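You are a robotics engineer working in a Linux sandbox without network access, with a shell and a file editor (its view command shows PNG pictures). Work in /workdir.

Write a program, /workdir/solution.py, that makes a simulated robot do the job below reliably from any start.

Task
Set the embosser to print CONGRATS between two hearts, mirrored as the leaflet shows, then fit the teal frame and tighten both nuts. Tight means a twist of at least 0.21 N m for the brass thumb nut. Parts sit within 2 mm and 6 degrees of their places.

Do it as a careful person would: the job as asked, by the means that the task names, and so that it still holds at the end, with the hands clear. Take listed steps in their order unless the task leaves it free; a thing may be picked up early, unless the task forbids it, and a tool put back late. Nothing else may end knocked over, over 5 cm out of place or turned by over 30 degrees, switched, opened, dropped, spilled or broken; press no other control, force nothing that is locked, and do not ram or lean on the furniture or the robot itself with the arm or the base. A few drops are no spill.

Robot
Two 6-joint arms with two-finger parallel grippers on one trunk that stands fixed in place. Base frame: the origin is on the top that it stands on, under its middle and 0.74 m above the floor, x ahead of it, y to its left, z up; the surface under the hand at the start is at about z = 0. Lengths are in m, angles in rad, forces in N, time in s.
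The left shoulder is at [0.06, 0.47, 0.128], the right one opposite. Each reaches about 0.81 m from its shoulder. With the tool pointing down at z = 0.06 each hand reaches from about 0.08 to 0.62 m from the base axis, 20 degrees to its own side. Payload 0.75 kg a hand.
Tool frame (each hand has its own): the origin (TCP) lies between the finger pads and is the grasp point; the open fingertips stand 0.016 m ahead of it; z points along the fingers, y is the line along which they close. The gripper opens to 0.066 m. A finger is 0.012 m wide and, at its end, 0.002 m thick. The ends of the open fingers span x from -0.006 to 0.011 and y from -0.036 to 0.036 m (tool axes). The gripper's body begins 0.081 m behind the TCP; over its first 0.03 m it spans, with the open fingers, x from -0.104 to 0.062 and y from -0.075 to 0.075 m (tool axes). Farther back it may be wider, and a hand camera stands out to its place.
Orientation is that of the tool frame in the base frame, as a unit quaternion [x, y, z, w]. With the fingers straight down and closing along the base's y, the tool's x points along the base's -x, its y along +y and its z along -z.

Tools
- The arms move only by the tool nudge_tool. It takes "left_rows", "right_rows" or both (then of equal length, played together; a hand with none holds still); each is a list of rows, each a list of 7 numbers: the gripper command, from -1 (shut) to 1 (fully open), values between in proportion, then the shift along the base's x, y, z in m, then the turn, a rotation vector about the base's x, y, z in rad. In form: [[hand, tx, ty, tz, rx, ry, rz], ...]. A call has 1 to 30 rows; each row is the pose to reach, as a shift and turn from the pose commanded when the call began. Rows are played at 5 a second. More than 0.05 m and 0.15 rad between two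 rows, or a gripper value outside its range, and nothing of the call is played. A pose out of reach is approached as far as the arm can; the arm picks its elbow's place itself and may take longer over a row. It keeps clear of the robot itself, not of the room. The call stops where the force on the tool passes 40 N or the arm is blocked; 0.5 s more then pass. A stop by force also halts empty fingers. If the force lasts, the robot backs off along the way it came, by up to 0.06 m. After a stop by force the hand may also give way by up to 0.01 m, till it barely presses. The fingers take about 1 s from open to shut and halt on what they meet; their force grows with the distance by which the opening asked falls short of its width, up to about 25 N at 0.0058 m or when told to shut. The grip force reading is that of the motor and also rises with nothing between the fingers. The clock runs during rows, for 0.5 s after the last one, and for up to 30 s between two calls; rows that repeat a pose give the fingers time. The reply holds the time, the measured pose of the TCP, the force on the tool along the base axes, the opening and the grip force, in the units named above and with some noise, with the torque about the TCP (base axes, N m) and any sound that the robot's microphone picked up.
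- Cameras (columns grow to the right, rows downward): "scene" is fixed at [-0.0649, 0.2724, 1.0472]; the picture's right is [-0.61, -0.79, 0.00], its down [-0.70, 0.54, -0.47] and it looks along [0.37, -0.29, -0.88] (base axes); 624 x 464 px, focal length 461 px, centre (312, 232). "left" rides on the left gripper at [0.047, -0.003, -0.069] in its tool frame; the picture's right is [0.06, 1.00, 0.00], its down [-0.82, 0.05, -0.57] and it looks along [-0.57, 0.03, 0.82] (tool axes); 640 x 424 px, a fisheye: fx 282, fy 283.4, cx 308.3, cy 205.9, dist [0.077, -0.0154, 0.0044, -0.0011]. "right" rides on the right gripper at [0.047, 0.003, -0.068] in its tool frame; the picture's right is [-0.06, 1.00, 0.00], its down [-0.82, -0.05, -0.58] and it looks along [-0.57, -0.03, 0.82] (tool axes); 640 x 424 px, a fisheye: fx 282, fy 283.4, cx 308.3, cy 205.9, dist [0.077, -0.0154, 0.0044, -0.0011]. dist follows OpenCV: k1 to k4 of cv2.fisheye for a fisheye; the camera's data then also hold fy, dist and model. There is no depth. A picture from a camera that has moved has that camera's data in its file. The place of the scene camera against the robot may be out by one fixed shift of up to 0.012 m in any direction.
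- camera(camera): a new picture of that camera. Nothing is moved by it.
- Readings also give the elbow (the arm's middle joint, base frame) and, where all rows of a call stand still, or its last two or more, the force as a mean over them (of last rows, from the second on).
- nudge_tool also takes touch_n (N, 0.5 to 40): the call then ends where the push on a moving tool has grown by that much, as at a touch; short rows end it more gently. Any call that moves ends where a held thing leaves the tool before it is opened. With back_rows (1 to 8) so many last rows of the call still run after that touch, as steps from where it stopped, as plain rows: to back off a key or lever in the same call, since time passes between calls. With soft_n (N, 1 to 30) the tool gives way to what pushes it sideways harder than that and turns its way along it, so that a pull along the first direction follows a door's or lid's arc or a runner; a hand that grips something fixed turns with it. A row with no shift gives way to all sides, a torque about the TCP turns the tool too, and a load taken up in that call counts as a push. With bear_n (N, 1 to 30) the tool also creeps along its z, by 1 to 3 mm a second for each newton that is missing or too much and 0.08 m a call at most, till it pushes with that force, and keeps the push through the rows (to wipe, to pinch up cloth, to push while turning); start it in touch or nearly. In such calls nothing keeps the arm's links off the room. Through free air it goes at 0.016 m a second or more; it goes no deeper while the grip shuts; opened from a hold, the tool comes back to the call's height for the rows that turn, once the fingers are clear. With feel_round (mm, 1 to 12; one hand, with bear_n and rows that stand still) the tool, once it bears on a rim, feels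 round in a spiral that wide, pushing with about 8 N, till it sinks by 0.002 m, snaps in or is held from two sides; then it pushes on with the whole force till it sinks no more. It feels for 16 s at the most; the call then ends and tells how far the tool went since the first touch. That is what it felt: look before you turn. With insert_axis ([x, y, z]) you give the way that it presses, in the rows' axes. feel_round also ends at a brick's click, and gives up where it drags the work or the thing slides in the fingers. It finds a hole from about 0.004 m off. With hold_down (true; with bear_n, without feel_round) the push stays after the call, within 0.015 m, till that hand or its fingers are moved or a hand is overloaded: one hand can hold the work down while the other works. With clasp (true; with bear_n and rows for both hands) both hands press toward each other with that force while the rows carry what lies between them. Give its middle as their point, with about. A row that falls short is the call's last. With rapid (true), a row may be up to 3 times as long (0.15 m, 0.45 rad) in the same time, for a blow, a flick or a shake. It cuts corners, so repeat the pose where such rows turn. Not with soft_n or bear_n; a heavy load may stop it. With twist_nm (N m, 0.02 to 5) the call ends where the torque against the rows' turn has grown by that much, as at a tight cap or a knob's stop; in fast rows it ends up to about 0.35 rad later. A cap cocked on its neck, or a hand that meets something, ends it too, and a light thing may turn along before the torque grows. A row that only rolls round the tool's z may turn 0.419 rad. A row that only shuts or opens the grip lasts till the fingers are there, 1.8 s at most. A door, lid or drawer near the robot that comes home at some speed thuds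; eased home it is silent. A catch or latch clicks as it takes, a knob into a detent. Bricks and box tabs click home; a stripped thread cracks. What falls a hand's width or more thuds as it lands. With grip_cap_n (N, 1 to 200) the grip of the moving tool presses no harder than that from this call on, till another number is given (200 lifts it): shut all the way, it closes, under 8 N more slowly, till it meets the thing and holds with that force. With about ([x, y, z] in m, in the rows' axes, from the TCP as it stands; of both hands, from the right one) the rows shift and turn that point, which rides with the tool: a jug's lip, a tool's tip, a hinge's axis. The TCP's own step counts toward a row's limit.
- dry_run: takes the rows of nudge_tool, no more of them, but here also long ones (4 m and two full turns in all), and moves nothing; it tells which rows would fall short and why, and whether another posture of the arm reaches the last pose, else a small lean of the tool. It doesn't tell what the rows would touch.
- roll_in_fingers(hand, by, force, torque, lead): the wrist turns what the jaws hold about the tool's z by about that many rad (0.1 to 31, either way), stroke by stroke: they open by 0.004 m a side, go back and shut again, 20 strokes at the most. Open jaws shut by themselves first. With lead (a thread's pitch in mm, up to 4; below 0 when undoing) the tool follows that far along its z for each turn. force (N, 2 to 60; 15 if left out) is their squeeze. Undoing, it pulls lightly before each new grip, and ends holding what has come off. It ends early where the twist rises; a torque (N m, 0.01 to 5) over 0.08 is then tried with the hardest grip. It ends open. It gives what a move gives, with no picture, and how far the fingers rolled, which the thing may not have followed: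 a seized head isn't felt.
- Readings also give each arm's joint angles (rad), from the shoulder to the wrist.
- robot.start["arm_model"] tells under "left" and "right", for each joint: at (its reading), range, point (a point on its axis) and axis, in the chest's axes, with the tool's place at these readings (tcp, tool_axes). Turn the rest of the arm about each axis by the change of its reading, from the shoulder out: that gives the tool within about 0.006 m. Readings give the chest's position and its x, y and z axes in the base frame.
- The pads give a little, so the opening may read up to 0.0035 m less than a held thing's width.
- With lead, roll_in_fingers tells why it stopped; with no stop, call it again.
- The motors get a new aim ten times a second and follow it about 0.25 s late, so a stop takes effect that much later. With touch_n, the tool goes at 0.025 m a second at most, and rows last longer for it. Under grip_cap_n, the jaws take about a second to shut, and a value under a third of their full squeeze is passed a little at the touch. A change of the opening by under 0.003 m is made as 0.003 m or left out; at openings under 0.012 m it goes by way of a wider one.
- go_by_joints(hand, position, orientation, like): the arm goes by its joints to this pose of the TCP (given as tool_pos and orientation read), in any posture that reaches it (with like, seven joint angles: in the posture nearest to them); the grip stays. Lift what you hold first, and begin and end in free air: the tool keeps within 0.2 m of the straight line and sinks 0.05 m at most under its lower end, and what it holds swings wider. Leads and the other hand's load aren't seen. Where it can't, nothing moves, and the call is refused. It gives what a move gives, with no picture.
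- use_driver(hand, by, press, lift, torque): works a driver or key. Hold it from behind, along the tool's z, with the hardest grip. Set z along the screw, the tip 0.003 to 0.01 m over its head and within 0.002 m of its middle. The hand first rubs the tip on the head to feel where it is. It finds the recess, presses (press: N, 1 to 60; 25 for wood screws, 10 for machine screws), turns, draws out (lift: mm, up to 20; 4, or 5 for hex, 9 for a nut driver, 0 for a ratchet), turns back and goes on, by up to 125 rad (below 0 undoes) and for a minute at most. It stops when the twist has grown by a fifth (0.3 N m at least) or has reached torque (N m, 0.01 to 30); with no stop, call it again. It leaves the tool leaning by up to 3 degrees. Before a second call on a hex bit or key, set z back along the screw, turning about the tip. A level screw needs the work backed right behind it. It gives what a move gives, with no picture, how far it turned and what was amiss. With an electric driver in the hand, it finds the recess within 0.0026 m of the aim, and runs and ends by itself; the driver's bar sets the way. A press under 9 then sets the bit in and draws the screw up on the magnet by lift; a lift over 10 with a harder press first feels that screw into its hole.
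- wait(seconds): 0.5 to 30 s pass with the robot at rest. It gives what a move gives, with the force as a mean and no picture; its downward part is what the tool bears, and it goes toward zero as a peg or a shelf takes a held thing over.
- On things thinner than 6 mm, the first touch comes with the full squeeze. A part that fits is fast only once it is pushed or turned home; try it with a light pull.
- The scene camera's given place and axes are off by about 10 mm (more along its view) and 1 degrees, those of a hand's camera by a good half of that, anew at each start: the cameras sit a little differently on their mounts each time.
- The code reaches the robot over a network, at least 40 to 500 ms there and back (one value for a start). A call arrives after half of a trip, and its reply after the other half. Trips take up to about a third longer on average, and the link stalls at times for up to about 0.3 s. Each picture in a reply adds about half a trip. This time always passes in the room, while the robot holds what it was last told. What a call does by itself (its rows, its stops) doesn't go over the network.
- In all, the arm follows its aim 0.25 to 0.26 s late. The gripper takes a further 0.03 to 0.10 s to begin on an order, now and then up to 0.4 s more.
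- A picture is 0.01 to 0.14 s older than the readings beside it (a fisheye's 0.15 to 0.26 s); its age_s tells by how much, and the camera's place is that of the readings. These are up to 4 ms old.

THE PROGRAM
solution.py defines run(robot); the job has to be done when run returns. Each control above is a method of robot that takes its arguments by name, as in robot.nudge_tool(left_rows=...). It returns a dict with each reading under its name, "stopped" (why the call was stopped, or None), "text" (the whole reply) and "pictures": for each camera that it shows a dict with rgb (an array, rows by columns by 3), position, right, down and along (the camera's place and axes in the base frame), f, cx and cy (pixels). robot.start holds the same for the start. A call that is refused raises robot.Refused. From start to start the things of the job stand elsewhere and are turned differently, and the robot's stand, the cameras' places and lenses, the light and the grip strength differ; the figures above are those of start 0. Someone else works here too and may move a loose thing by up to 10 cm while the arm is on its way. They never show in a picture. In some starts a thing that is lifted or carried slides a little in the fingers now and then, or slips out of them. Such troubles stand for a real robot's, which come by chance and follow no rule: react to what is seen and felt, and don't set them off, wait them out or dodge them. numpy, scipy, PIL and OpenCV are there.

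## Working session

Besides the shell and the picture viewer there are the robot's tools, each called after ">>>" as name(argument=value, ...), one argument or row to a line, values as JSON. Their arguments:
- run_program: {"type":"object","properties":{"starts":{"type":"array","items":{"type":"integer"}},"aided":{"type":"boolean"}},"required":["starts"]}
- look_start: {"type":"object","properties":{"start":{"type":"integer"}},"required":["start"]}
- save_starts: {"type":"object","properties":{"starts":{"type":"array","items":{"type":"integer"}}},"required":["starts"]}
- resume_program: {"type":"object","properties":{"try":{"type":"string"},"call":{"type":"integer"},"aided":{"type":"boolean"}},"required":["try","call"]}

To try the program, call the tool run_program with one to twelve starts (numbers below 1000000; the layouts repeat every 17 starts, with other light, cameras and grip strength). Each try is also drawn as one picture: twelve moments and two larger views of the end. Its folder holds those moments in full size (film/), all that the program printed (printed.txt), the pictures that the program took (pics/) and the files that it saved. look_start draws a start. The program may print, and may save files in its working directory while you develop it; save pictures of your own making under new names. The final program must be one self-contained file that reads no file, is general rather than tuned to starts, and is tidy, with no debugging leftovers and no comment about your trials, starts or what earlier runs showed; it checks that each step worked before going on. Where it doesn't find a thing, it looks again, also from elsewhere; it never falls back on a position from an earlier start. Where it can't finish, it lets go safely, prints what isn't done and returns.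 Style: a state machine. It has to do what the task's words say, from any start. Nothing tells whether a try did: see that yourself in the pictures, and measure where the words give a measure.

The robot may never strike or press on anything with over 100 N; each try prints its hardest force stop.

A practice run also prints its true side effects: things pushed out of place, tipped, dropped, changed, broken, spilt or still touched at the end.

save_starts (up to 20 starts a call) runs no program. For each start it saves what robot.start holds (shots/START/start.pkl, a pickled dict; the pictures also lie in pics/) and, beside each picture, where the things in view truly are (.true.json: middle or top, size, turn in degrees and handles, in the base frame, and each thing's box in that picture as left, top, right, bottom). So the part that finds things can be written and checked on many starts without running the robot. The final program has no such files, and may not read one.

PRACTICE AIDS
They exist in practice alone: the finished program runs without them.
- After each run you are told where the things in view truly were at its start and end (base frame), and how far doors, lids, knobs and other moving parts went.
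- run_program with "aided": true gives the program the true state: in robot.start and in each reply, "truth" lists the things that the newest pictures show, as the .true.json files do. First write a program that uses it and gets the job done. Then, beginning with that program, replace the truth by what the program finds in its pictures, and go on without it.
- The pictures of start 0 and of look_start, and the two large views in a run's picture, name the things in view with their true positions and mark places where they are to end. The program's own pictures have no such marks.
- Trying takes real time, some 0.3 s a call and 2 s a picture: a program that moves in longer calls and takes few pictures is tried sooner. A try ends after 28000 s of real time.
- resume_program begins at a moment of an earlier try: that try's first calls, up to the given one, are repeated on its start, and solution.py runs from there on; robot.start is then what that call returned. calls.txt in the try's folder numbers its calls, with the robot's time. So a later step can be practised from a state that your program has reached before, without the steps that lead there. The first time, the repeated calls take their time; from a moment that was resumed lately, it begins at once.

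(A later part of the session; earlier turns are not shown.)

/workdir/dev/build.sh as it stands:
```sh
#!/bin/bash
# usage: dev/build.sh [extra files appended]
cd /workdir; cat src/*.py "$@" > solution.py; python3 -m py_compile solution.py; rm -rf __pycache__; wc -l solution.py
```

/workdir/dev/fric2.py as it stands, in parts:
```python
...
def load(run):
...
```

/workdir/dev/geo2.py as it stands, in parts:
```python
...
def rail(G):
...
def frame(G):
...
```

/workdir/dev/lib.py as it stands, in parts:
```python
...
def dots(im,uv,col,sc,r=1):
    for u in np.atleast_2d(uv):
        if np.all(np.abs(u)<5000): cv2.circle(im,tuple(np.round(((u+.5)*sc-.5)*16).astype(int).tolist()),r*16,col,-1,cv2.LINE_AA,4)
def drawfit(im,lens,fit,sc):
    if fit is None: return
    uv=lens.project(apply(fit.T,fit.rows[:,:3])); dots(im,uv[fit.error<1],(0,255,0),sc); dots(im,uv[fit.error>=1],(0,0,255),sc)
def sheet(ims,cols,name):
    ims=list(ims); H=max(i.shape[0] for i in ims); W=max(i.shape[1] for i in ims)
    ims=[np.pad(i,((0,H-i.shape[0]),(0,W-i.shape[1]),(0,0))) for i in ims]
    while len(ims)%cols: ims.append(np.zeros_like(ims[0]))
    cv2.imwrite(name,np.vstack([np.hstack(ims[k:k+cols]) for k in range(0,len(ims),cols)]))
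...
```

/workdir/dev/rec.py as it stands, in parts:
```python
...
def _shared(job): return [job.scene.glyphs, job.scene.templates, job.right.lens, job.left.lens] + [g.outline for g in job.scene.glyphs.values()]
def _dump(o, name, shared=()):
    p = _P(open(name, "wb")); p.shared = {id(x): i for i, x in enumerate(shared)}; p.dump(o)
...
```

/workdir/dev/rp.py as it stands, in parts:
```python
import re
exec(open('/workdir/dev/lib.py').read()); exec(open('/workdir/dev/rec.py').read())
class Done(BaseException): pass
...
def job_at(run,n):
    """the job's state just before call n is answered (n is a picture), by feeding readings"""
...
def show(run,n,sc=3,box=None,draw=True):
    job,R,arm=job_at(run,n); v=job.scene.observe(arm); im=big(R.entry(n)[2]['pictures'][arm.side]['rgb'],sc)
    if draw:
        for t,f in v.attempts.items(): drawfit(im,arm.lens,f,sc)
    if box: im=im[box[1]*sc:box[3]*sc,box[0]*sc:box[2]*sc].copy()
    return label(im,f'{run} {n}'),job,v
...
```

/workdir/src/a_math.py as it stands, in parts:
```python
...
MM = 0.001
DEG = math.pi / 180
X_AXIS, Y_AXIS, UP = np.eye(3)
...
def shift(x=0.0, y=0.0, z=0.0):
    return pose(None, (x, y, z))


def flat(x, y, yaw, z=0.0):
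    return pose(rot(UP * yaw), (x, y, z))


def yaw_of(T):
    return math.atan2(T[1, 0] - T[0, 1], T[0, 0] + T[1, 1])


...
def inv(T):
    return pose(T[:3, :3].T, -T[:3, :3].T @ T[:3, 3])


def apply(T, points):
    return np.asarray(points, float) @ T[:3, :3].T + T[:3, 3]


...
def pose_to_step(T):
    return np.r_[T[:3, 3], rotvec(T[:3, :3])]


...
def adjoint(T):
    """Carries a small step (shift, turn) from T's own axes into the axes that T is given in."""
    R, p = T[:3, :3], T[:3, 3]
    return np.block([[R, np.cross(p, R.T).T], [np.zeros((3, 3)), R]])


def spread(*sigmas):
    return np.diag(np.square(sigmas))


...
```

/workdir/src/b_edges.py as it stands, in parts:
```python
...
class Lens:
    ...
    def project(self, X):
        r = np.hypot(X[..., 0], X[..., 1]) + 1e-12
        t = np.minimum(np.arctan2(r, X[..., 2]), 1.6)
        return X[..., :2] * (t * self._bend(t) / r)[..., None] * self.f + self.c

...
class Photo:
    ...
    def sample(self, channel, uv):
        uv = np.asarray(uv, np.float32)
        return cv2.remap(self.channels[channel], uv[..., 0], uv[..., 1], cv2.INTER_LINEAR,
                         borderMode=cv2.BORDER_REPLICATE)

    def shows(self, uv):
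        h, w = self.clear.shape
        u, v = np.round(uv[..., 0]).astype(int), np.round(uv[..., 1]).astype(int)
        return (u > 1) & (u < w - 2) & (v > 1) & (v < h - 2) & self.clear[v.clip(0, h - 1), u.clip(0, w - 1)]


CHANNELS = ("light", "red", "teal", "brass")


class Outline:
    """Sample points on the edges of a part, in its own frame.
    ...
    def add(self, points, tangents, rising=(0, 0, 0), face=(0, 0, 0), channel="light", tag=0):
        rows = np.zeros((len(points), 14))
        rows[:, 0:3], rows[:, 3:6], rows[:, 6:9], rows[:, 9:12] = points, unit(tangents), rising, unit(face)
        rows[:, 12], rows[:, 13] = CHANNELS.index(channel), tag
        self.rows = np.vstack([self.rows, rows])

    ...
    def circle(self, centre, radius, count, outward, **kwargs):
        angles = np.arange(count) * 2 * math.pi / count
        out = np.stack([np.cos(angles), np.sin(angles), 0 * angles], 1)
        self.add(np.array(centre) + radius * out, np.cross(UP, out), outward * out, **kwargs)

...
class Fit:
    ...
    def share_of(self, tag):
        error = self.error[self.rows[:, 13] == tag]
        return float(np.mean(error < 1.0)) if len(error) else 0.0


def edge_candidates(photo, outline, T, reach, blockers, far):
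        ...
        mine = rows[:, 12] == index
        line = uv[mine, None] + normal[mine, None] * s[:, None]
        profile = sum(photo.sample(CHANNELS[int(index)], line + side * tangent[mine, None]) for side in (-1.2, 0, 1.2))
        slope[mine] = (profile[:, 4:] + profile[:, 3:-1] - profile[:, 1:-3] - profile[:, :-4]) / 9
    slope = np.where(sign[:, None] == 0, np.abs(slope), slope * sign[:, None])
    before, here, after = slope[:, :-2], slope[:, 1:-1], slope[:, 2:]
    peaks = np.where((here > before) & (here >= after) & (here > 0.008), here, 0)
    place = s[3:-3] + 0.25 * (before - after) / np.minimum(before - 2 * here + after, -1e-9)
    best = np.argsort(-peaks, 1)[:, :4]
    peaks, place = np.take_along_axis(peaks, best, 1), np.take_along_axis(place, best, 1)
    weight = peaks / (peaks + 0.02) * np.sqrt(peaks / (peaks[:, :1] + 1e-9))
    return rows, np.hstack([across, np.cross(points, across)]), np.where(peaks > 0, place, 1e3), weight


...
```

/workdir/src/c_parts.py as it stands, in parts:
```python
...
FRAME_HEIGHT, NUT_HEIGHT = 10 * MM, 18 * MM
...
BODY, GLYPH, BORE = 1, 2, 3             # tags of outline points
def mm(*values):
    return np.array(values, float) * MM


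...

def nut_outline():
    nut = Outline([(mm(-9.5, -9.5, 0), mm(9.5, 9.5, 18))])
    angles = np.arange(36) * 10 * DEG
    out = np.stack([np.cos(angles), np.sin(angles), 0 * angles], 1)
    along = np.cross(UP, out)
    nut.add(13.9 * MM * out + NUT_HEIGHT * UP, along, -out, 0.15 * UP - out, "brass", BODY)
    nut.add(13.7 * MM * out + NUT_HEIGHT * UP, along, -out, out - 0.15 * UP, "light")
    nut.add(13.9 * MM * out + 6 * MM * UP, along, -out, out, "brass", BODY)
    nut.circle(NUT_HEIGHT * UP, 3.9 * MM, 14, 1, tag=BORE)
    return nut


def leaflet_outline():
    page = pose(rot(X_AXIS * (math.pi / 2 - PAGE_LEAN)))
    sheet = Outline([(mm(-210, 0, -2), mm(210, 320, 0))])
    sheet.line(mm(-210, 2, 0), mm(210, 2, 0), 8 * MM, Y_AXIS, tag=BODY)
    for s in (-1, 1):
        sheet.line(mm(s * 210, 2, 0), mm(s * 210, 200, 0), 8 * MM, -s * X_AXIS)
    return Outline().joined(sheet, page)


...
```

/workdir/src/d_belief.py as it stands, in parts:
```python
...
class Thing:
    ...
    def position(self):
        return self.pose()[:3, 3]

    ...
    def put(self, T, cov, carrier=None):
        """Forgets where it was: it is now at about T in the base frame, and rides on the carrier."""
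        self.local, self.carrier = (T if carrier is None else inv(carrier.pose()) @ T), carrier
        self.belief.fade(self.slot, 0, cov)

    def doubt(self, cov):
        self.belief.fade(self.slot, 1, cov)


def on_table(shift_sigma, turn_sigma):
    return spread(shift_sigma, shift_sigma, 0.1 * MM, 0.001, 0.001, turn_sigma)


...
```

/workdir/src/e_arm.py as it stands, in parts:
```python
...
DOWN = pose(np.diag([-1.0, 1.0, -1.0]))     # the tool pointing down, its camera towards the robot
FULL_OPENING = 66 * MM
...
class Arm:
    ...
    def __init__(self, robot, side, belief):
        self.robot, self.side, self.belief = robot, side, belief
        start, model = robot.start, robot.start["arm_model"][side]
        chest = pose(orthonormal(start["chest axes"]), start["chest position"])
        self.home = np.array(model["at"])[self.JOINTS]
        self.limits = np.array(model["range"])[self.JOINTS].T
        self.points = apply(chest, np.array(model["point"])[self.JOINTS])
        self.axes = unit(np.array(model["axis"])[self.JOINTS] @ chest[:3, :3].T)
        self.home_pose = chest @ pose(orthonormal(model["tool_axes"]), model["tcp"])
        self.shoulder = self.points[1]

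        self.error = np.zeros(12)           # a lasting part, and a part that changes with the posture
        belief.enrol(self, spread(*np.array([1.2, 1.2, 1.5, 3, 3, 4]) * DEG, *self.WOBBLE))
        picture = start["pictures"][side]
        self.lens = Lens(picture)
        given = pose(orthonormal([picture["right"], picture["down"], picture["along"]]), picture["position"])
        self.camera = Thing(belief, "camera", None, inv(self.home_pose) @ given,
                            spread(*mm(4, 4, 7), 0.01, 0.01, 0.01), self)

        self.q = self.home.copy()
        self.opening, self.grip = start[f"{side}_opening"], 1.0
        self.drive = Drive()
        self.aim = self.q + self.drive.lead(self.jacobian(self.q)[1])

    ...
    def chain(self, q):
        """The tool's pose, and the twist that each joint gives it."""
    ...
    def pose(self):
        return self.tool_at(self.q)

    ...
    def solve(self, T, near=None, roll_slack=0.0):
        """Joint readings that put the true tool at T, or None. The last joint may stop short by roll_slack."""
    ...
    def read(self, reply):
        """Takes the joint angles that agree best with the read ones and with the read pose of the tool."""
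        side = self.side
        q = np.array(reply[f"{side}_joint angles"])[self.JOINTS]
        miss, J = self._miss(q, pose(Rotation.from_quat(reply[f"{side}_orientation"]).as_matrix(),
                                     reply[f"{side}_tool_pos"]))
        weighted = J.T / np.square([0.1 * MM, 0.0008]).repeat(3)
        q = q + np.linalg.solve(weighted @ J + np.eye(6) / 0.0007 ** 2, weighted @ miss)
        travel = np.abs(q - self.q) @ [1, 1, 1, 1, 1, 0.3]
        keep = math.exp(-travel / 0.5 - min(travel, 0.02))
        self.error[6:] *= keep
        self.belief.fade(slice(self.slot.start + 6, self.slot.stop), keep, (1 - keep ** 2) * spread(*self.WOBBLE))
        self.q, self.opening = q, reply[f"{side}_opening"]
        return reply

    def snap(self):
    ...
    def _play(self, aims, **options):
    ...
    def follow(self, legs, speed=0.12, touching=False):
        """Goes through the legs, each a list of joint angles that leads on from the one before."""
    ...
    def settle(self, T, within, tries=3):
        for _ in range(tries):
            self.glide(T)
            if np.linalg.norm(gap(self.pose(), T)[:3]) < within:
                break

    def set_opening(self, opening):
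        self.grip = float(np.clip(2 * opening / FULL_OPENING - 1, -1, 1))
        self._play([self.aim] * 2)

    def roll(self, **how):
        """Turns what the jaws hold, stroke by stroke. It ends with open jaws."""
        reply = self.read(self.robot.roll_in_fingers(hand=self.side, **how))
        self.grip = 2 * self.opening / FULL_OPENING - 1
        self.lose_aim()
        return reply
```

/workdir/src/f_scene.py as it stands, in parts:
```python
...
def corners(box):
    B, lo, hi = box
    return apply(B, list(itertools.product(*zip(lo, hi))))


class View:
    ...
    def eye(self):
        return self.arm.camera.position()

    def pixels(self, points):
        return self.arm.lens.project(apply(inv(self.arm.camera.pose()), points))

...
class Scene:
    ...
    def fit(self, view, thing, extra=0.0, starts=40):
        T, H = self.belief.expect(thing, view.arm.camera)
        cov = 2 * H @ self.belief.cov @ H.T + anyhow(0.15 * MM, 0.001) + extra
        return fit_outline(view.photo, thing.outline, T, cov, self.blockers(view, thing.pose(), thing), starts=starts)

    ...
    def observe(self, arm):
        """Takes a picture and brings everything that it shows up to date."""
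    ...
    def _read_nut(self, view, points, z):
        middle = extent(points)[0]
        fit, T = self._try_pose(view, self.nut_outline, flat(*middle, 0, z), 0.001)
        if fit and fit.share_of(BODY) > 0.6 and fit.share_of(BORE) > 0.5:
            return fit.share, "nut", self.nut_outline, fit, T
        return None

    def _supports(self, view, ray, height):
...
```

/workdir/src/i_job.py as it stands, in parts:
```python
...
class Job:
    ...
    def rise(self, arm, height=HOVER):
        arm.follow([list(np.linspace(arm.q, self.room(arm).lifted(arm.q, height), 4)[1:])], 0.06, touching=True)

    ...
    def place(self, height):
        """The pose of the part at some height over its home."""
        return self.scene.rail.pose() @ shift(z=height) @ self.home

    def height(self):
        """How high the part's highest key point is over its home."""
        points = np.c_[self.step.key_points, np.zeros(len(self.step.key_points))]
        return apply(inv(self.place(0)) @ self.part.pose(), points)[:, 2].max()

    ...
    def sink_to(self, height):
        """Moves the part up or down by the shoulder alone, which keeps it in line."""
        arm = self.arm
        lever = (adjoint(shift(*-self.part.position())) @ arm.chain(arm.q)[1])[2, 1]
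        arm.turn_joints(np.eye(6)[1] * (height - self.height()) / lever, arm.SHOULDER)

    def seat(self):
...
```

View /workdir/dev/a.png

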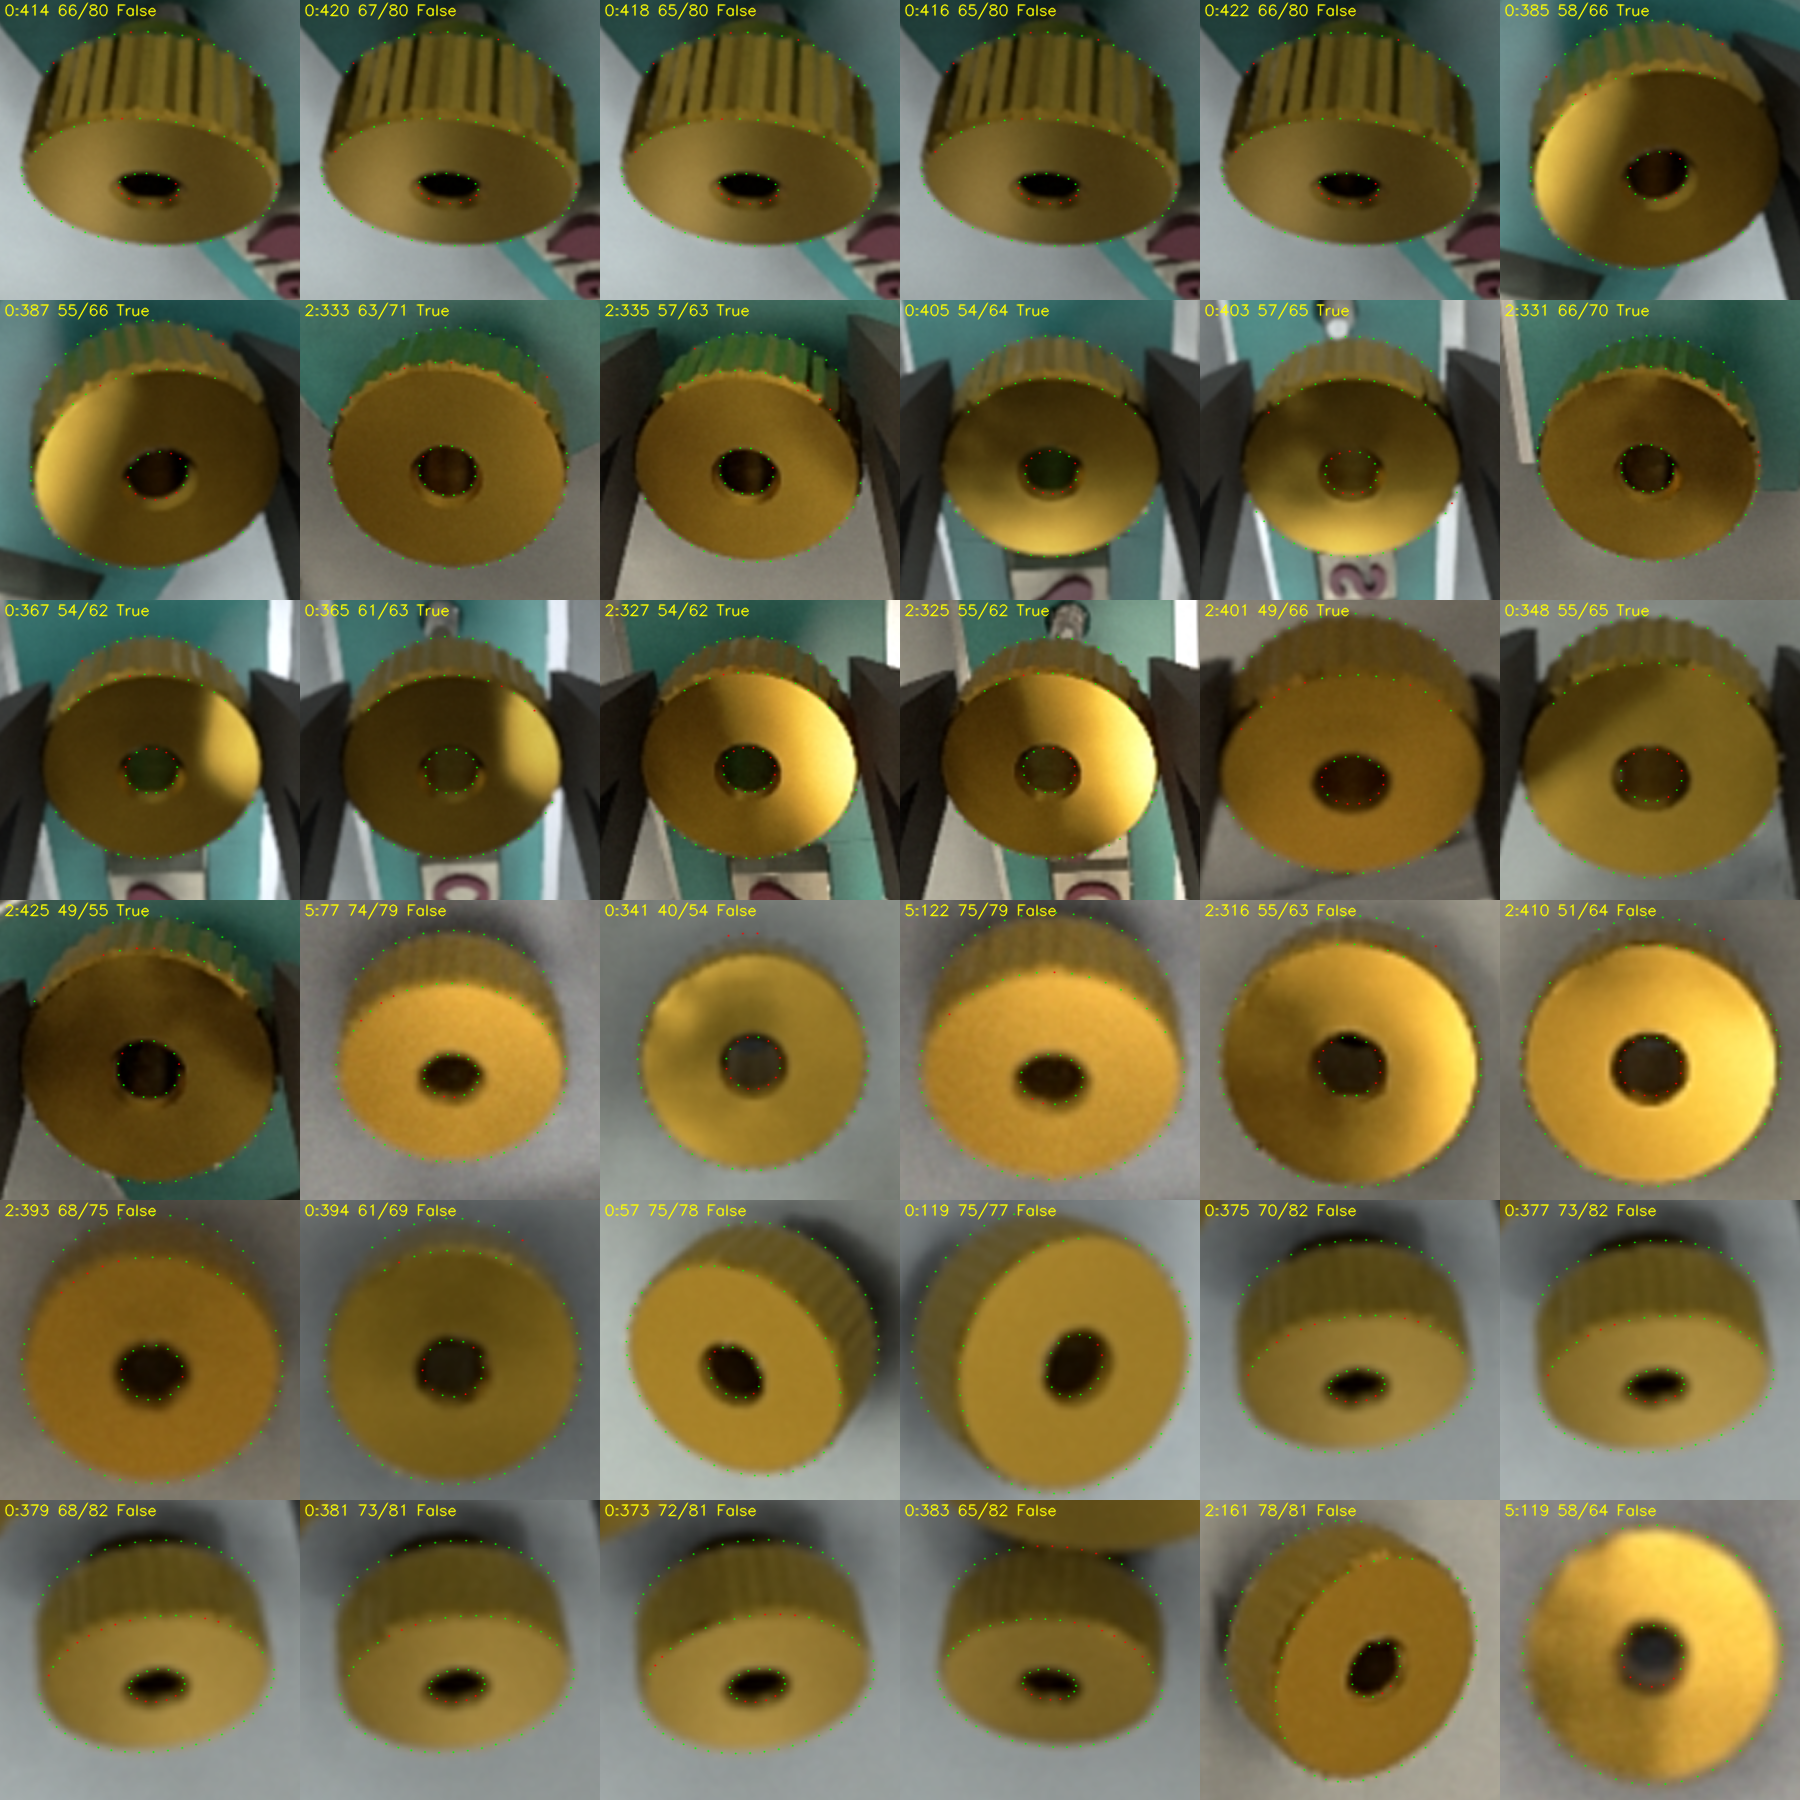

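```bash
cd /workdir; python3 - <<'EOF'
p='src/b_edges.py'; s=open(p).read()
s=s.replace('''CHANNELS = ("light", "red", "teal", "brass")
''','''CHANNELS = ("light", "red", "teal", "brass")
BLEED = np.array([0, 0, 0, 0.8])        # pixels by which a bright ground eats into an edge of each channel
''')
s=s.replace('''    best = np.argsort(-peaks, 1)[:, :4]
''','''    place -= (sign * BLEED[rows[:, 12].astype(int)])[:, None]
    best = np.argsort(-peaks, 1)[:, :4]
''')
open(p,'w').write(s)
p='src/c_parts.py'; s=open(p).read()
a=s.index('def nut_outline'); b=s.index('def leaflet_outline')
s=s[:a]+'''def nut_outline():
    nut = Outline([(mm(-9.5, -9.5, 7.5), mm(9.5, 9.5, 17.5))])
    angles = np.arange(48) * 7.5 * DEG
    out = np.stack([np.cos(angles), np.sin(angles), 0 * angles], 1)
    along = np.cross(UP, out)
    nut.add(14.1 * MM * out + 18.2 * MM * UP, along, -out, 0.15 * UP - out, "brass", BODY)
    nut.add(13.3 * MM * out + NUT_HEIGHT * UP, along, 0, out - 0.15 * UP)
    nut.add(14.1 * MM * out + 7.3 * MM * UP, along, -out, out - 0.1 * UP, "brass", BODY)
    nut.circle(17.7 * MM * UP, 3.6 * MM, 10, 0, tag=BORE)
    return nut


'''+s[b:]
open(p,'w').write(s)
p='src/f_scene.py'; s=open(p).read()
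s=s.replace('''        if fit and fit.share_of(BODY) > 0.6 and fit.share_of(BORE) > 0.5:
            return fit.share, "nut", self.nut_outline, fit, T
        return None
''','''        if not fit or fit.share_of(BODY) < 0.6:
            return None
        angles = np.arange(12) * 30 * DEG
        rings = mm(1.5, 8)[:, None, None] * np.stack([np.cos(angles), np.sin(angles), 0 * angles], 1) + NUT_HEIGHT * UP
        uv = view.arm.lens.project(apply(fit.T, rings))
        bore, face = np.median(view.photo.sample("brass", uv) + view.photo.sample("light", uv), 1)
        return (fit.share, "nut", self.nut_outline, fit, T) if face - bore > 0.15 else None
''')
open(p,'w').write(s)
EOF
cat > dev/n4.py <<'EOF'
exec(open('/workdir/dev/rp.py').read().split("if __name__")[0])
D=[d for d in pickle.load(open('dev/nuts.pkl','rb')) if d['sharp']>.62 and d['true']['centre'][2]<.012]
O=nut_outline()
for d in D:
    job,R,arm=job_at(d['run'],d['n']); sc=job.scene; sc.nut_outline=O
    for p in sc.parts:
        if p.kind=='nut': p.outline=O
    v=sc.observe(arm); c=np.array(d['true']['centre'])
    vis=v.photo.shows(v.pixels(corners((shift(*c),mm(-14,-14,-9),mm(14,14,9))))).mean()
    seen=[p for p in sc.parts if p.kind=='nut' and p in v.seen and p.carrier is None]
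    mine=[p for p in seen if np.linalg.norm((p.position()-c)[:2])<.03]
    if vis>.8 and not mine or mine and mine[0].position()[2]>.002: print(d['run'],d['n'],round(d['sharp'],2),vis,[p.position() for p in seen],c)
EOF
time python3 dev/n4.py
```

```text
010_start0 28 0.65 1.0 [array([0.3, 0.1, 0. ])] [0.3 0.1 0. ]
010_start0 383 1.07 1.0 [] [ 0.3 -0.3  0. ]
010_start5 85 1.16 1.0 [] [0.4 0.1 0. ]
010_start5 130 1.16 1.0 [] [0.4 0.1 0. ]
real	0m53.021s
user	0m51.455s
sys	0m2.047s
```

```bash
cd /workdir; python3 - <<'EOF'
p='src/e_arm.py'; s=open(p).read()
a=s.index('    def roll(self')
s=s[:a]+'''    def turn_aims(self, step, pace):
        """Shifts the joints' aims evenly, by that much of a roll a row."""
        count = math.ceil(np.abs(step).max() / pace)
        self._play([self.aim + share * step for share in np.r_[np.linspace(0, 1, count + 1)[1:], 1]], rapid=True)
'''
s=s.replace('''        self.q, self.opening = q, reply[f"{side}_opening"]
''','''        self.q, self.opening = q, reply[f"{side}_opening"]
        self.twist = float(np.dot(reply[f"{side}_torque"], UP))
''')
s=s.replace('''        self.opening, self.grip = start[f"{side}_opening"], 1.0
''','''        self.opening, self.grip, self.twist = start[f"{side}_opening"], 1.0, 0.0
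''')
s=s.replace('''    def set_opening(self, opening):
        self.grip = float(np.clip(2 * opening / FULL_OPENING - 1, -1, 1))
        self._play([self.aim] * 2)''','''    def set_opening(self, opening, squeeze=200):
        self.grip = float(np.clip(2 * opening / FULL_OPENING - 1, -1, 1))
        self._play([self.aim] * 2, grip_cap_n=squeeze)''')
open(p,'w').write(s)
EOF
cat > dev/x3.py <<'EOF'
RESUME=("/workdir/runs/010_start0", 365)
def tr(job):
    t=[x for x in job.robot.now if 'nut' in x['name'] and x['centre'][2]>.02]+[x for x in job.robot.now if 'rail' in x['name']]
    return [(x['centre'],x['yaw'],x['tilt']) for x in t]
def experiment(job):
    arm,part,step,scene=job.arm,job.part,job.step,job.scene
    scene.nut_outline=nut_outline()
    for p in scene.parts:
        if p.kind=='nut': p.outline=scene.nut_outline
    print(job.seat(), job.height())
    job.sink_to(6*MM); scene.observe(arm); print('h',job.height(),tr(job))
    arm.set_opening(.04)
    part.put(job.place(6*MM), spread(*mm(0.4,0.4,1),0.005,0.005,0.001), scene.rail)
    job.rise(arm,.02); scene.observe(arm); print('h',job.height(),tr(job))
    def tool(h): return shift(*job.place(h)[:3,3]+(9+12)*MM*UP)@flat(0,0,yaw_of(arm.pose()@DOWN))@DOWN
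    q=arm.solve(tool(26*MM),arm.q); q[5]=-.3; arm.follow([[q]]); scene.observe(arm)
    arm.settle(tool(6*MM),.8*MM)
    def off(): return pose_to_step(inv(job.place(0))@arm.pose()@inv(DOWN))[:5]*1e3
    print('off',off())
    lever=(adjoint(shift(*-part.position()))@arm.chain(arm.q)[1])[2,1]
    E=np.eye(6); low=0
    for k in range(18):
        arm.set_opening(0,7); o=arm.opening; gf=job.robot.last['right_gripper_force']; t0=arm.twist
        d=.5*MM if low<5.9*MM else 0; low+=d
        arm.turn_aims(3*E[5]-d/lever*E[1],.3); t1=arm.twist; lag=(arm.aim-arm.q)[5]; f=job.robot.last['right_wrist_force']; o1=off()
        arm.set_opening(.038); t2=arm.twist
        arm.turn_aims(-3*E[5],.4); t3=arm.twist
        part.doubt(spread(*mm(.05,.05,.7),.001,.001,.001)); scene.rail.doubt(on_table(.5*MM,.003)); scene.observe(arm)
        print(k,'t',job.robot.clock,o,gf,'tw %.2f %.2f %.2f %.2f lag %.1f'%(t0,t1,t2,t3,lag*1e3),f,o1,'h %.2f'%(job.height()*1e3),tr(job))
EOF
dev/build.sh dev/rec.py dev/x3.py
```

```text
1883 solution.py
```

>>> resume_program(
  try="010_start0",
  call=365,
  aided=true,
)

```text
start 0: the program ran to its end; ended at 1046 s after 108 calls; force stops 0; side effects: none; picture: runs/011_start0/film.png
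truly, at the start (base frame, m): embosser rail middle [0.312, -0.127, 0.021], turned -89.0 degrees; heart tile middle [0.224, -0.059, 0.013], turned 88.0 degrees; letter c tile middle [0.252, 0.169, 0.013], turned -141.0 degrees; letter o tile middle [0.213, -0.189, 0.013], turned -85.0 degrees; letter n tile middle [0.226, 0.067, 0.013], turned 113.0 degrees; letter g tile middle [0.25, 0.225, 0.013], turned -159.0 degrees; letter r tile middle [0.17, -0.336, 0.013], turned -38.0 degrees; letter a tile middle [0.094, -0.205, 0.013], turned -20.0 degrees; letter t tile middle [0.166, -0.389, 0.013], turned -26.0 degrees; letter s tile middle [0.145, -0.136, 0.013], turned -135.0 degrees; heart tile middle [0.103, 0.011, 0.013], turned -133.0 degrees; clamp frame middle [0.4, -0.142, 0.005], turned -88.0 degrees; brass thumb nut middle [0.292, 0.106, 0.009], turned -1.0 degrees; brass thumb nut middle [0.277, -0.343, 0.009], turned -9.0 degrees; paper crimper leaflet middle [0.539, 0.475, 0.133], turned -90.0 degrees; hand wheel middle [0.403, 0.475, 0.014], turned 90.0 degrees
truly, at the end (base frame, m): embosser rail middle [0.311, -0.127, 0.021], turned -90.0 degrees; heart tile middle [0.311, -0.221, 0.027], turned -90.0 degrees; letter c tile middle [0.311, -0.201, 0.027], turned -90.0 degrees; letter o tile middle [0.311, -0.179, 0.027], turned -90.0 degrees; letter n tile middle [0.311, -0.159, 0.027], turned 90.0 degrees; letter g tile middle [0.311, -0.138, 0.027], turned -90.0 degrees; letter r tile middle [0.311, -0.117, 0.027], turned -90.0 degrees; letter a tile middle [0.311, -0.096, 0.027], turned -90.0 degrees; letter t tile middle [0.311, -0.075, 0.027], turned -89.0 degrees; letter s tile middle [0.31, -0.054, 0.027], turned 90.0 degrees; heart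 tile middle [0.31, -0.033, 0.027], turned -90.0 degrees; clamp frame middle [0.311, -0.126, 0.025], turned 90.0 degrees; brass thumb nut middle [0.311, -0.27, 0.039], turned -1.0 degrees; brass thumb nut middle [0.277, -0.343, 0.009], turned -9.0 degrees; letter p tile middle [0.343, -0.35, 0.013], turned -97.0 degrees; letter e tile middle [0.188, -0.265, 0.013], turned -86.0 degrees
truly, parts that move: pink fudge box inner wall turns from 90 (shut) to 0 (open) degrees: -0 at the start, -0 to -0 on the way, -0 at the end
0.0274 7.3 tw 0.02 0.18 0.11 -0.07 lag -1.9 [-3.0, -4.2, 1.6] [ -0.7  -1.   26.7 -20.6   7.3] h 1.81 [([0.314, -0.27, 0.042], 91.0, 0), ([0.312, -0.127, 0.021], -89.0, 0)]
6 t 936.9 0.0277 7.5 tw -0.07 0.15 0.15 -0.08 lag -4.9 [-2.1, -2.9, 1.0] [ -0.7  -0.9  26.5 -23.5   6.5] h 1.32 [([0.314, -0.27, 0.042], -78.0, 0), ([0.312, -0.127, 0.021], -89.0, 0)]
7 t 946.9 0.0269 7.3 tw 0.05 0.16 0.15 -0.10 lag -5.4 [-2.1, -3.7, 2.8] [ -0.9  -1.5  26.4 -25.6   6.1] h 0.92 [([0.314, -0.27, 0.041], 112.0, 0), ([0.312, -0.127, 0.021], -89.0, 0)]
8 t 956.7 0.0274 6.5 tw 0.03 0.13 -0.02 -0.19 lag -10.1 [-2.6, -4.2, 2.1] [ -0.7  -1.   26.  -26.1   5.6] h 0.45 [([0.314, -0.27, 0.041], -60.0, 0), ([0.312, -0.127, 0.021], -89.0, 0)]
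9 t 966.5 0.0277 7.0 tw -0.05 0.13 0.01 -0.13 lag -7.8 [-1.3, -4.4, 2.0] [ -1.   -1.1  25.8 -28.8   7. ] h -0.02 [([0.314, -0.27, 0.041], 130.0, 0), ([0.312, -0.127, 0.021], -89.0, 0)]
10 t 976.2 0.0272 7.1 tw -0.07 0.16 0.06 -0.14 lag -7.4 [-3.7, -3.1, 1.1] [ -1.1  -1.3  25.6 -32.2   8.4] h -0.47 [([0.314, -0.27, 0.04], -39.0, 0), ([0.312, -0.127, 0.021], -89.0, 0)]
11 t 986.0 0.0274 6.6 tw 0.01 0.21 0.15 -0.06 lag 2.0 [1.5, -0.7, 3.7] [ -1.   -1.1  25.4 -35.3   8.8] h -0.92 [([0.314, -0.27, 0.04], 150.0, 0), ([0.311, -0.127, 0.021], -89.0, 0)]
12 t 995.9 0.0277 6.8 tw -0.04 0.14 0.02 -0.09 lag -10.5 [-1.2, -0.2, 0.0] [  1.8   1.7  24.7 -19.6   9.1] h -1.23 [([0.312, -0.27, 0.039], 11.0, 0), ([0.311, -0.127, 0.021], -89.0, 0)]
13 t 1005.9 0.0269 6.7 tw -0.08 0.24 0.15 -0.13 lag -0.5 [-0.3, -1.3, -0.7] [  2.3   0.4  24.5 -24.2   7. ] h -1.23 [([0.313, -0.27, 0.039], 4.0, 0), ([0.311, -0.127, 0.021], -89.0, 0)]
14 t 1015.7 0.0274 6.6 tw 0.00 0.29 0.04 -0.06 lag -3.5 [0.7, -1.1, 0.2] [  1.    0.5  24.3 -28.3  10.2] h -1.27 [([0.313, -0.27, 0.039], 2.0, 0), ([0.311, -0.127, 0.021], -89.0, 0)]
15 t 1025.5 0.0277 7.2 tw -0.05 0.29 0.17 -0.04 lag -1.1 [-2.8, -2.8, -0.5] [  1.1   0.3  24.  -31.2   6.3] h -1.23 [([0.313, -0.269, 0.039], 1.0, 0), ([0.311, -0.126, 0.021], -89.0, 0)]
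16 t 1035.3 0.0277 6.7 tw -0.05 0.25 0.11 -0.07 lag -6.9 [0.9, -0.4, 0.7] [  1.6   0.2  23.7 -28.5   7.1] h -1.17 [([0.313, -0.269, 0.039], 1.0, 0), ([0.312, -0.126, 0.021], -89.0, 0)]
17 t 1045.6 0.0277 6.7 tw -0.03 0.05 0.01 -0.05 lag -13.7 [1.2, 1.9, -0.4] [  4.    4.   24.9 -13.1   7.8] h -1.26 [([0.311, -0.27, 0.039], -1.0, 0), ([0.311, -0.127, 0.021], -90.0, 0)]
errors [array([-0.2,  0. , -0.3, -2.2,  1.3, -2.8]), array([-1. ,  2.5, -4.4,  0.2,  4.3, -0.4])] clock 1045.6
```

```bash
cd /workdir; python3 - <<'EOF'
s=open('dev/x3.py').read()
a=s.index('    for k in range(18)')
s=s[:a]+'''    for k in range(14):
        arm.set_opening(0,7)
        d=.5*MM if low<5.9*MM else 0; low+=d
        arm.turn_aims(3*E[5]-d/lever*E[1],.4); t1=arm.twist
        arm.set_opening(.038)
        arm.turn_aims(-3*E[5],.43)
        if k>10:
            part.doubt(spread(*mm(.05,.05,2),.001,.001,.001)); scene.rail.doubt(on_table(.5*MM,.003)); scene.observe(arm)
            print(k,'t',job.robot.clock,t1,'h %.2f'%(job.height()*1e3),tr(job))
    _dump(job,f"ck/{job.robot.n:04d}.pkl",_shared(job)); print('ck',job.robot.n)
    free=[]
    for k in range(4):
        arm.turn_aims(.06*E[5],.03); free.append(arm.twist)
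    print('free',free)
    arm.set_opening(0); print(arm.opening,job.robot.last['right_gripper_force'],arm.twist); q0=arm.q[5]
    for k in range(22):
        arm.turn_aims(.04*E[5],.02); t=arm.twist; f=job.robot.last['right_wrist_force']; txt=job.robot.last['text']
        job.robot.camera(camera='right')
        print(k,'%.3f'%(arm.q[5]-q0),t,f,tr(job),[l for l in txt.split('\\n') if 'sound' in l or 'crack' in l or 'heard' in l])
    print(txt)
    arm.set_opening(.04); job.rise(arm); scene.observe(arm); print('h %.2f'%(job.height()*1e3),tr(job))
'''
open('dev/x3.py','w').write(s)
EOF
dev/build.sh dev/rec.py dev/x3.py
```

```text
1896 solution.py
```

>>> resume_program(
  try="010_start0",
  call=365,
  aided=true,
)

```text
start 0: the program ran to its end; ended at 983 s after 73 calls; force stops 0; side effects: em nut0 is still touched; picture: runs/012_start0/film.png
truly, at the start (base frame, m): embosser rail middle [0.312, -0.127, 0.021], turned -89.0 degrees; heart tile middle [0.224, -0.059, 0.013], turned 88.0 degrees; letter c tile middle [0.252, 0.169, 0.013], turned -141.0 degrees; letter o tile middle [0.213, -0.189, 0.013], turned -85.0 degrees; letter n tile middle [0.226, 0.067, 0.013], turned 113.0 degrees; letter g tile middle [0.25, 0.225, 0.013], turned -159.0 degrees; letter r tile middle [0.17, -0.336, 0.013], turned -38.0 degrees; letter a tile middle [0.094, -0.205, 0.013], turned -20.0 degrees; letter t tile middle [0.166, -0.389, 0.013], turned -26.0 degrees; letter s tile middle [0.145, -0.136, 0.013], turned -135.0 degrees; heart tile middle [0.103, 0.011, 0.013], turned -133.0 degrees; clamp frame middle [0.4, -0.142, 0.005], turned -88.0 degrees; brass thumb nut middle [0.292, 0.106, 0.009], turned -1.0 degrees; brass thumb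 nut middle [0.277, -0.343, 0.009], turned -9.0 degrees; paper crimper leaflet middle [0.539, 0.475, 0.133], turned -90.0 degrees; hand wheel middle [0.403, 0.475, 0.014], turned 90.0 degrees
truly, at the end (base frame, m): embosser rail middle [0.309, -0.136, 0.021], turned -91.0 degrees; heart tile middle [0.309, -0.23, 0.027], turned -91.0 degrees; letter c tile middle [0.309, -0.209, 0.027], turned -91.0 degrees; letter o tile middle [0.309, -0.188, 0.027], turned -91.0 degrees; letter n tile middle [0.309, -0.168, 0.027], turned 89.0 degrees; letter g tile middle [0.309, -0.147, 0.027], turned -91.0 degrees; letter r tile middle [0.31, -0.126, 0.027], turned -91.0 degrees; letter a tile middle [0.31, -0.105, 0.027], turned -91.0 degrees; letter t tile middle [0.31, -0.084, 0.027], turned -90.0 degrees; letter s tile middle [0.31, -0.063, 0.027], turned 89.0 degrees; heart tile middle [0.311, -0.042, 0.027], turned -91.0 degrees; clamp frame middle [0.309, -0.135, 0.025], turned 89.0 degrees; brass thumb nut middle [0.308, -0.279, 0.039], turned -57.0 degrees; brass thumb nut middle [0.277, -0.343, 0.009], turned -9.0 degrees; letter e tile middle [0.188, -0.265, 0.013], turned -86.0 degrees; fondant embosser leaflet middle [0.542, -0.127, 0.133], turned -91.0 degrees
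State.TIGHTEN 0.009629016634779834
h 0.00882614586769934 [([0.314, -0.271, 0.05], 28.0, 1), ([0.312, -0.127, 0.021], -89.0, 0)]
h 0.004532839450934512 [([0.314, -0.27, 0.045], 27.0, 0), ([0.312, -0.127, 0.021], -89.0, 0)]
off [ 0.3 -0.5 26.6  6.1  3.4]
11 t 968.2 0.17 h -0.96 [([0.313, -0.27, 0.04], 151.0, 0), ([0.311, -0.127, 0.021], -89.0, 0)]
12 t 977.1 0.09 h -1.52 [([0.313, -0.27, 0.039], -16.0, 0), ([0.311, -0.127, 0.021], -89.0, 0)]
Traceback (most recent call last):
  File "solution.py", line 1850, in run
    (globals().get("experiment") or Job.run)(JOB)
    ~~~~~~~~~~~~~~~~~~~~~~~~~~~~~~~~~~~~~~~~^^^^^
  File "solution.py", line 1879, in experiment
    arm.turn_aims(3*E[5]-d/lever*E[1],.4); t1=arm.twist
    ~~~~~~~~~~~~~^^^^^^^^^^^^^^^^^^^^^^^^
  File "solution.py", line 836, in turn_aims
    self._play([self.aim + share * step for share in np.r_[np.linspace(0, 1, count + 1)[1:], 1]], rapid=True)
    ~~~~~~~~~~^^^^^^^^^^^^^^^^^^^^^^^^^^^^^^^^^^^^^^^^^^^^^^^^^^^^^^^^^^^^^^^^^^^^^^^^^^^^^^^^^^^^^^^^^^^^^^^
  File "solution.py", line 755, in _play
    raise Interrupted(reply["stopped"] or f"the {self.side} arm fell short")
<run_path>.Interrupted: stopped in row 9 (right hand): the held thing left the tool; the commanded pose is now the measured one
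```

```bash
cd /workdir; cat runs/012_start0/trace.txt | cut -c1-200; python3 - <<'EOF'
import pickle
L=pickle.load(open('/workdir/runs/012_start0/log.pkl','rb'))
for i,(n,k,r) in enumerate(L):
    if i>=len(L)-9 and n=='nudge_tool': print(i+365,len(k['right_rows']),r['right_tool_pos'],r['right_opening'],r['right_gripper_force'],r['right_torque'],r['right_wrist_force'],r['right_joint angles'],r['stopped'])
EOF
cp runs/010_start0/ck/0365.pkl runs/012_start0/ck/ ; ls runs/012_start0/ck
```

```text
365 t=0 seat the right nut right
   pic 367 right rail:80/116 frame:97/108 O:64/72 ♥:52/62 C:48/63 nut:53/56 parts P[E] held [ -0.3  -0.1   2.  -13.7  11.4   0. ]
   turn 368 [  2.6 -13.6  -1. ] got [ -0.1  -0.7   1.4   2.8 -11.8  -0.7] at [ 0.3 -0.  16.3 -2.  -7.  -0.6]
   turn 369 [ 0.  -3.7  0.1] got [-0.1 -0.2  0.5 -0.4 -1.1 -0.5] at [ 0.4 -0.1 16.2 -2.2 -7.9  0.1]
   turn 370 [ 0.6 -3.3 -0.2] got [ 0.7  0.5 -0.2 -1.6  2.4  0.7] at [-0.1 -0.3 16.2 -4.  -5.5  0.9]
   turn 371 [ 1.1 -5.3 -0.4] got [ 0.6 -0.2 -0.2 -0.2 -4.6 -0.9] at [  1.    0.   16.3  -3.3 -10.5   2.6]
   turn 372 [22.6] got [-0.4 20.3  0.5 -0.8 -3.2 -0. ] at [-0.1 -0.3  9.6 -6.4  6.8  2.8]
   turn 373 [11.3] got [-0.2  3.1  0.9  1.1 -2.8 -1.5] at [-0.2 -0.2  8.4 -5.6  8.2  3.6]
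   pic 374 right rail:74/115 frame:97/109 O:61/70 ♥:52/62 C:49/63 nut:54/57 parts P[E] held [-0.2  0.1  1.6 -7.8 11.5  0.1]
   pic 377 right rail:105/136 frame:106/119 O:62/73 ♥:53/61 C:50/64 nut:58/65 parts P[E]
   pic 379 right rail:10/10! frame:26/38! O:16/19! ♥:42/49 C:27/35 nut:62/66 parts [P]E
   pic 431 right rail:7/7! frame:26/32! O:11/11! ♥:35/43 C:22/27 nut:62/68 parts [P]E
   pic 436 right rail:8/8! frame:24/31! O:6/6! ♥:35/39 C:19/24! nut:58/68 parts [P]E
430 8 [0.3101, -0.2688, 0.0528] 0.0375 0.1 [-0.06, 0.05, -0.11] [-2.6, -0.5, 0.8] [0.66, 0.052, 0.0, 2.129, 0.035, 0.96, -0.291] None
432 2 [0.3105, -0.2685, 0.0528] 0.0277 4.7 [-0.05, -0.11, 0.09] [-1.6, -1.8, 2.6] [0.66, 0.052, 0.0, 2.129, 0.037, 0.958, -0.305] None
433 9 [0.3114, -0.2674, 0.0526] 0.0277 4.6 [0.12, -0.13, 0.09] [-2.2, -1.5, 0.3] [0.66, 0.052, 0.0, 2.129, 0.038, 0.951, 2.695] None
434 2 [0.311, -0.2679, 0.0526] 0.0375 0.1 [0.04, -0.14, 0.09] [-2.4, -0.5, 0.6] [0.66, 0.054, 0.0, 2.129, 0.038, 0.955, 2.695] None
435 8 [0.3117, -0.2678, 0.0525] 0.0375 0.1 [0.1, -0.05, -0.16] [0.7, 0.6, 1.0] [0.66, 0.054, 0.0, 2.129, 0.037, 0.951, -0.29] None
437 2 [0.3112, -0.2678, 0.0524] 0.0269 7.0 [-0.05, 0.2, 0.07] [1.6, 1.5, 4.2] [0.66, 0.054, 0.0, 2.129, 0.037, 0.953, -0.3] None
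438 9 [0.3124, -0.2611, 0.0539] 0.0146 3.4 [-0.14, 0.06, -0.04] [1.1, 2.1, -0.1] [0.668, 0.054, 0.0, 2.124, 0.047, 0.935, 2.688] stopped in row 9 (right hand): the held thing left the tool; the commanded pose is now the measured one
0365.pkl
shared.pkl
```

```bash
cd /workdir; cp runs/011_start0/ck/0365.pkl runs/012_start0/ck/; python3 - <<'EOF'
s=open('dev/rp.py').read()
s=s.replace("        for t,f in v.attempts.items(): drawfit(im,arm.lens,f,sc)\n","        for t,f in v.attempts.items(): drawfit(im,arm.lens,f,sc,{'rail':(255,128,0),'frame':(0,255,255)}.get(t.kind,(0,255,0)))\n")
open('dev/rp.py','w').write(s)
s=open('dev/lib.py').read()
s=s.replace("def drawfit(im,lens,fit,sc):","def drawfit(im,lens,fit,sc,col=(0,255,0)):").replace("dots(im,uv[fit.error<1],(0,255,0),sc); dots(im,uv[fit.error>=1],(0,0,255),sc)","dots(im,uv[fit.error<1],col,sc,2); dots(im,uv[fit.error>=1],col,sc,3); dots(im,uv[fit.error>=1],(0,0,255),sc,2)")
open('dev/lib.py','w').write(s)
EOF
cat > dev/n5.py <<'EOF'
exec(open('/workdir/dev/rp.py').read().split("if __name__")[0])
ims=[]
for run,n in (('010_start0',337),('010_start0',365),('012_start0',367),('010_start2',325)):
    try: im,job,v=show(run,n,3,(160,0,480,330))
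    except AssertionError as e: print(e); continue
    ims.append(im); sc=job.scene; print(run,n,pose_to_step(inv(sc.rail.pose())@sc.frame.pose())*1e3,[(p.kind,(p.local[:3,3]*1e3).round(1)) for p in sc.parts if p.carrier is sc.rail][:3])
sheet(ims,2,'dev/a.png')
EOF
grep -n "frame" runs/010_start0/trace.txt | sed -n '/release/,$p' | head -8 | cut -c1-200; grep -A3 "release the frame" runs/010_start*/trace.txt | cut -c1-200; python3 dev/n5.py
```

```text
293:332 t=744 release the frame right
295:   pic 337 right rail:96/96 frame:73/80 A:82/93 O:68/74 R:82/87 T:62/62 N:69/77 C:54/67 G:76/77 parts PEn
297:337 t=753 choose the frame right
300:   pic 341 left rail:15/21! frame:65/76 parts PE[n]
305:   pic 348 left rail:43/49 frame:75/90 nut:41/55 parts PE held [-1.8  2.8  2.8  8.7  1.9 -0. ]
309:   pic 358 right rail:24/30! frame:25/32! ♥:51/59 parts PE[n]
314:   pic 365 right rail:76/105 frame:94/109 O:63/72 C:54/68 nut:34/51 parts P[E] held [ -0.7  -0.6   3.1 -20.8  12.4   0. ]
316:   pic 367 right rail:75/116 frame:98/105 O:63/72 ♥:50/62 C:48/63 nut:33/51 parts P[E] held [ -0.7  -0.7   3.1 -26.9  15.8   0. ]
runs/010_start0/trace.txt:332 t=744 release the frame right
runs/010_start0/trace.txt-   turn 334 [4.5] got [-0.2 -0.1  1.9  0.4 -4.8 -0.2] at [ 0.2 -0.1  1.  -5.7  0.7  0.7]
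runs/010_start0/trace.txt-   pic 337 right rail:96/96 frame:73/80 A:82/93 O:68/74 R:82/87 T:62/62 N:69/77 C:54/67 G:76/77 parts PEn
runs/010_start0/trace.txt-   done True [-1.6 -0.  -0.5 -0.7 -2.2  1.2]
--
runs/010_start2/trace.txt:308 t=613 release the frame right
runs/010_start2/trace.txt-   turn 310 [4.1] got [ 0.1  0.8 -0.4 -0.5 -0.5  0.1] at [ 0.3  0.4  1.6  0.2 -0.4 -0.5]
runs/010_start2/trace.txt-   pic 313 right rail:94/96 frame:65/70 C:69/71 A:96/102 G:81/81 ♥:56/61 T:30/32 R:89/92 O:67/73 N:75/83 parts EPn
runs/010_start2/trace.txt-   done True [ 0.1  0.5 -0.2  0.1  1.1 -0.3]
--
runs/010_start5/trace.txt:56 t=112 release the frame right
runs/010_start5/trace.txt-   turn 58 [2.7] got [ 0.   0.4 -0.6 -0.   0.6  0. ] at [ 0.2 -0.3  0.8 -0.  -1.3 -0.1]
runs/010_start5/trace.txt-   pic 61 right rail:116/122 frame:82/87 parts [N]EA♥G♥SROCTPn
runs/010_start5/trace.txt-   done True [-0.3 -0.3 -0.1 -0.1 -0.3 -0.4]
010_start0 337 [    0.8     0.     64.9    12.5     1.9 -3141.3] [('A', array([-30.3,  -0.5,  13.7])), ('S', array([-72.5,  -0.3,  12.9])), ('O', array([54.2,  0.5, 13.5]))]
010_start0 365 [    3.9     0.2    20.    -12.6     9.4 -3136.6] [('A', array([-30.1,  -0.4,  13.7])), ('S', array([-72.5,  -0.3,  12.9])), ('O', array([53.9,  0.7, 14.2]))]
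012_start0 367 [    4.2     0.2    19.9   -14.      9.6 -3137.3] [('A', array([-30.1,  -0.4,  13.7])), ('S', array([-72.5,  -0.3,  12.9])), ('O', array([53.8,  0.7, 14.2]))]
010_start2 325 [-0.4  0.5 19.9 -0.2  1.   0.2] [('C', array([74.4, -0.2, 14. ])), ('♥', array([-94. ,  -0.2,  13.3])), ('A', array([-30.8,  -0.3,  14. ]))]
```

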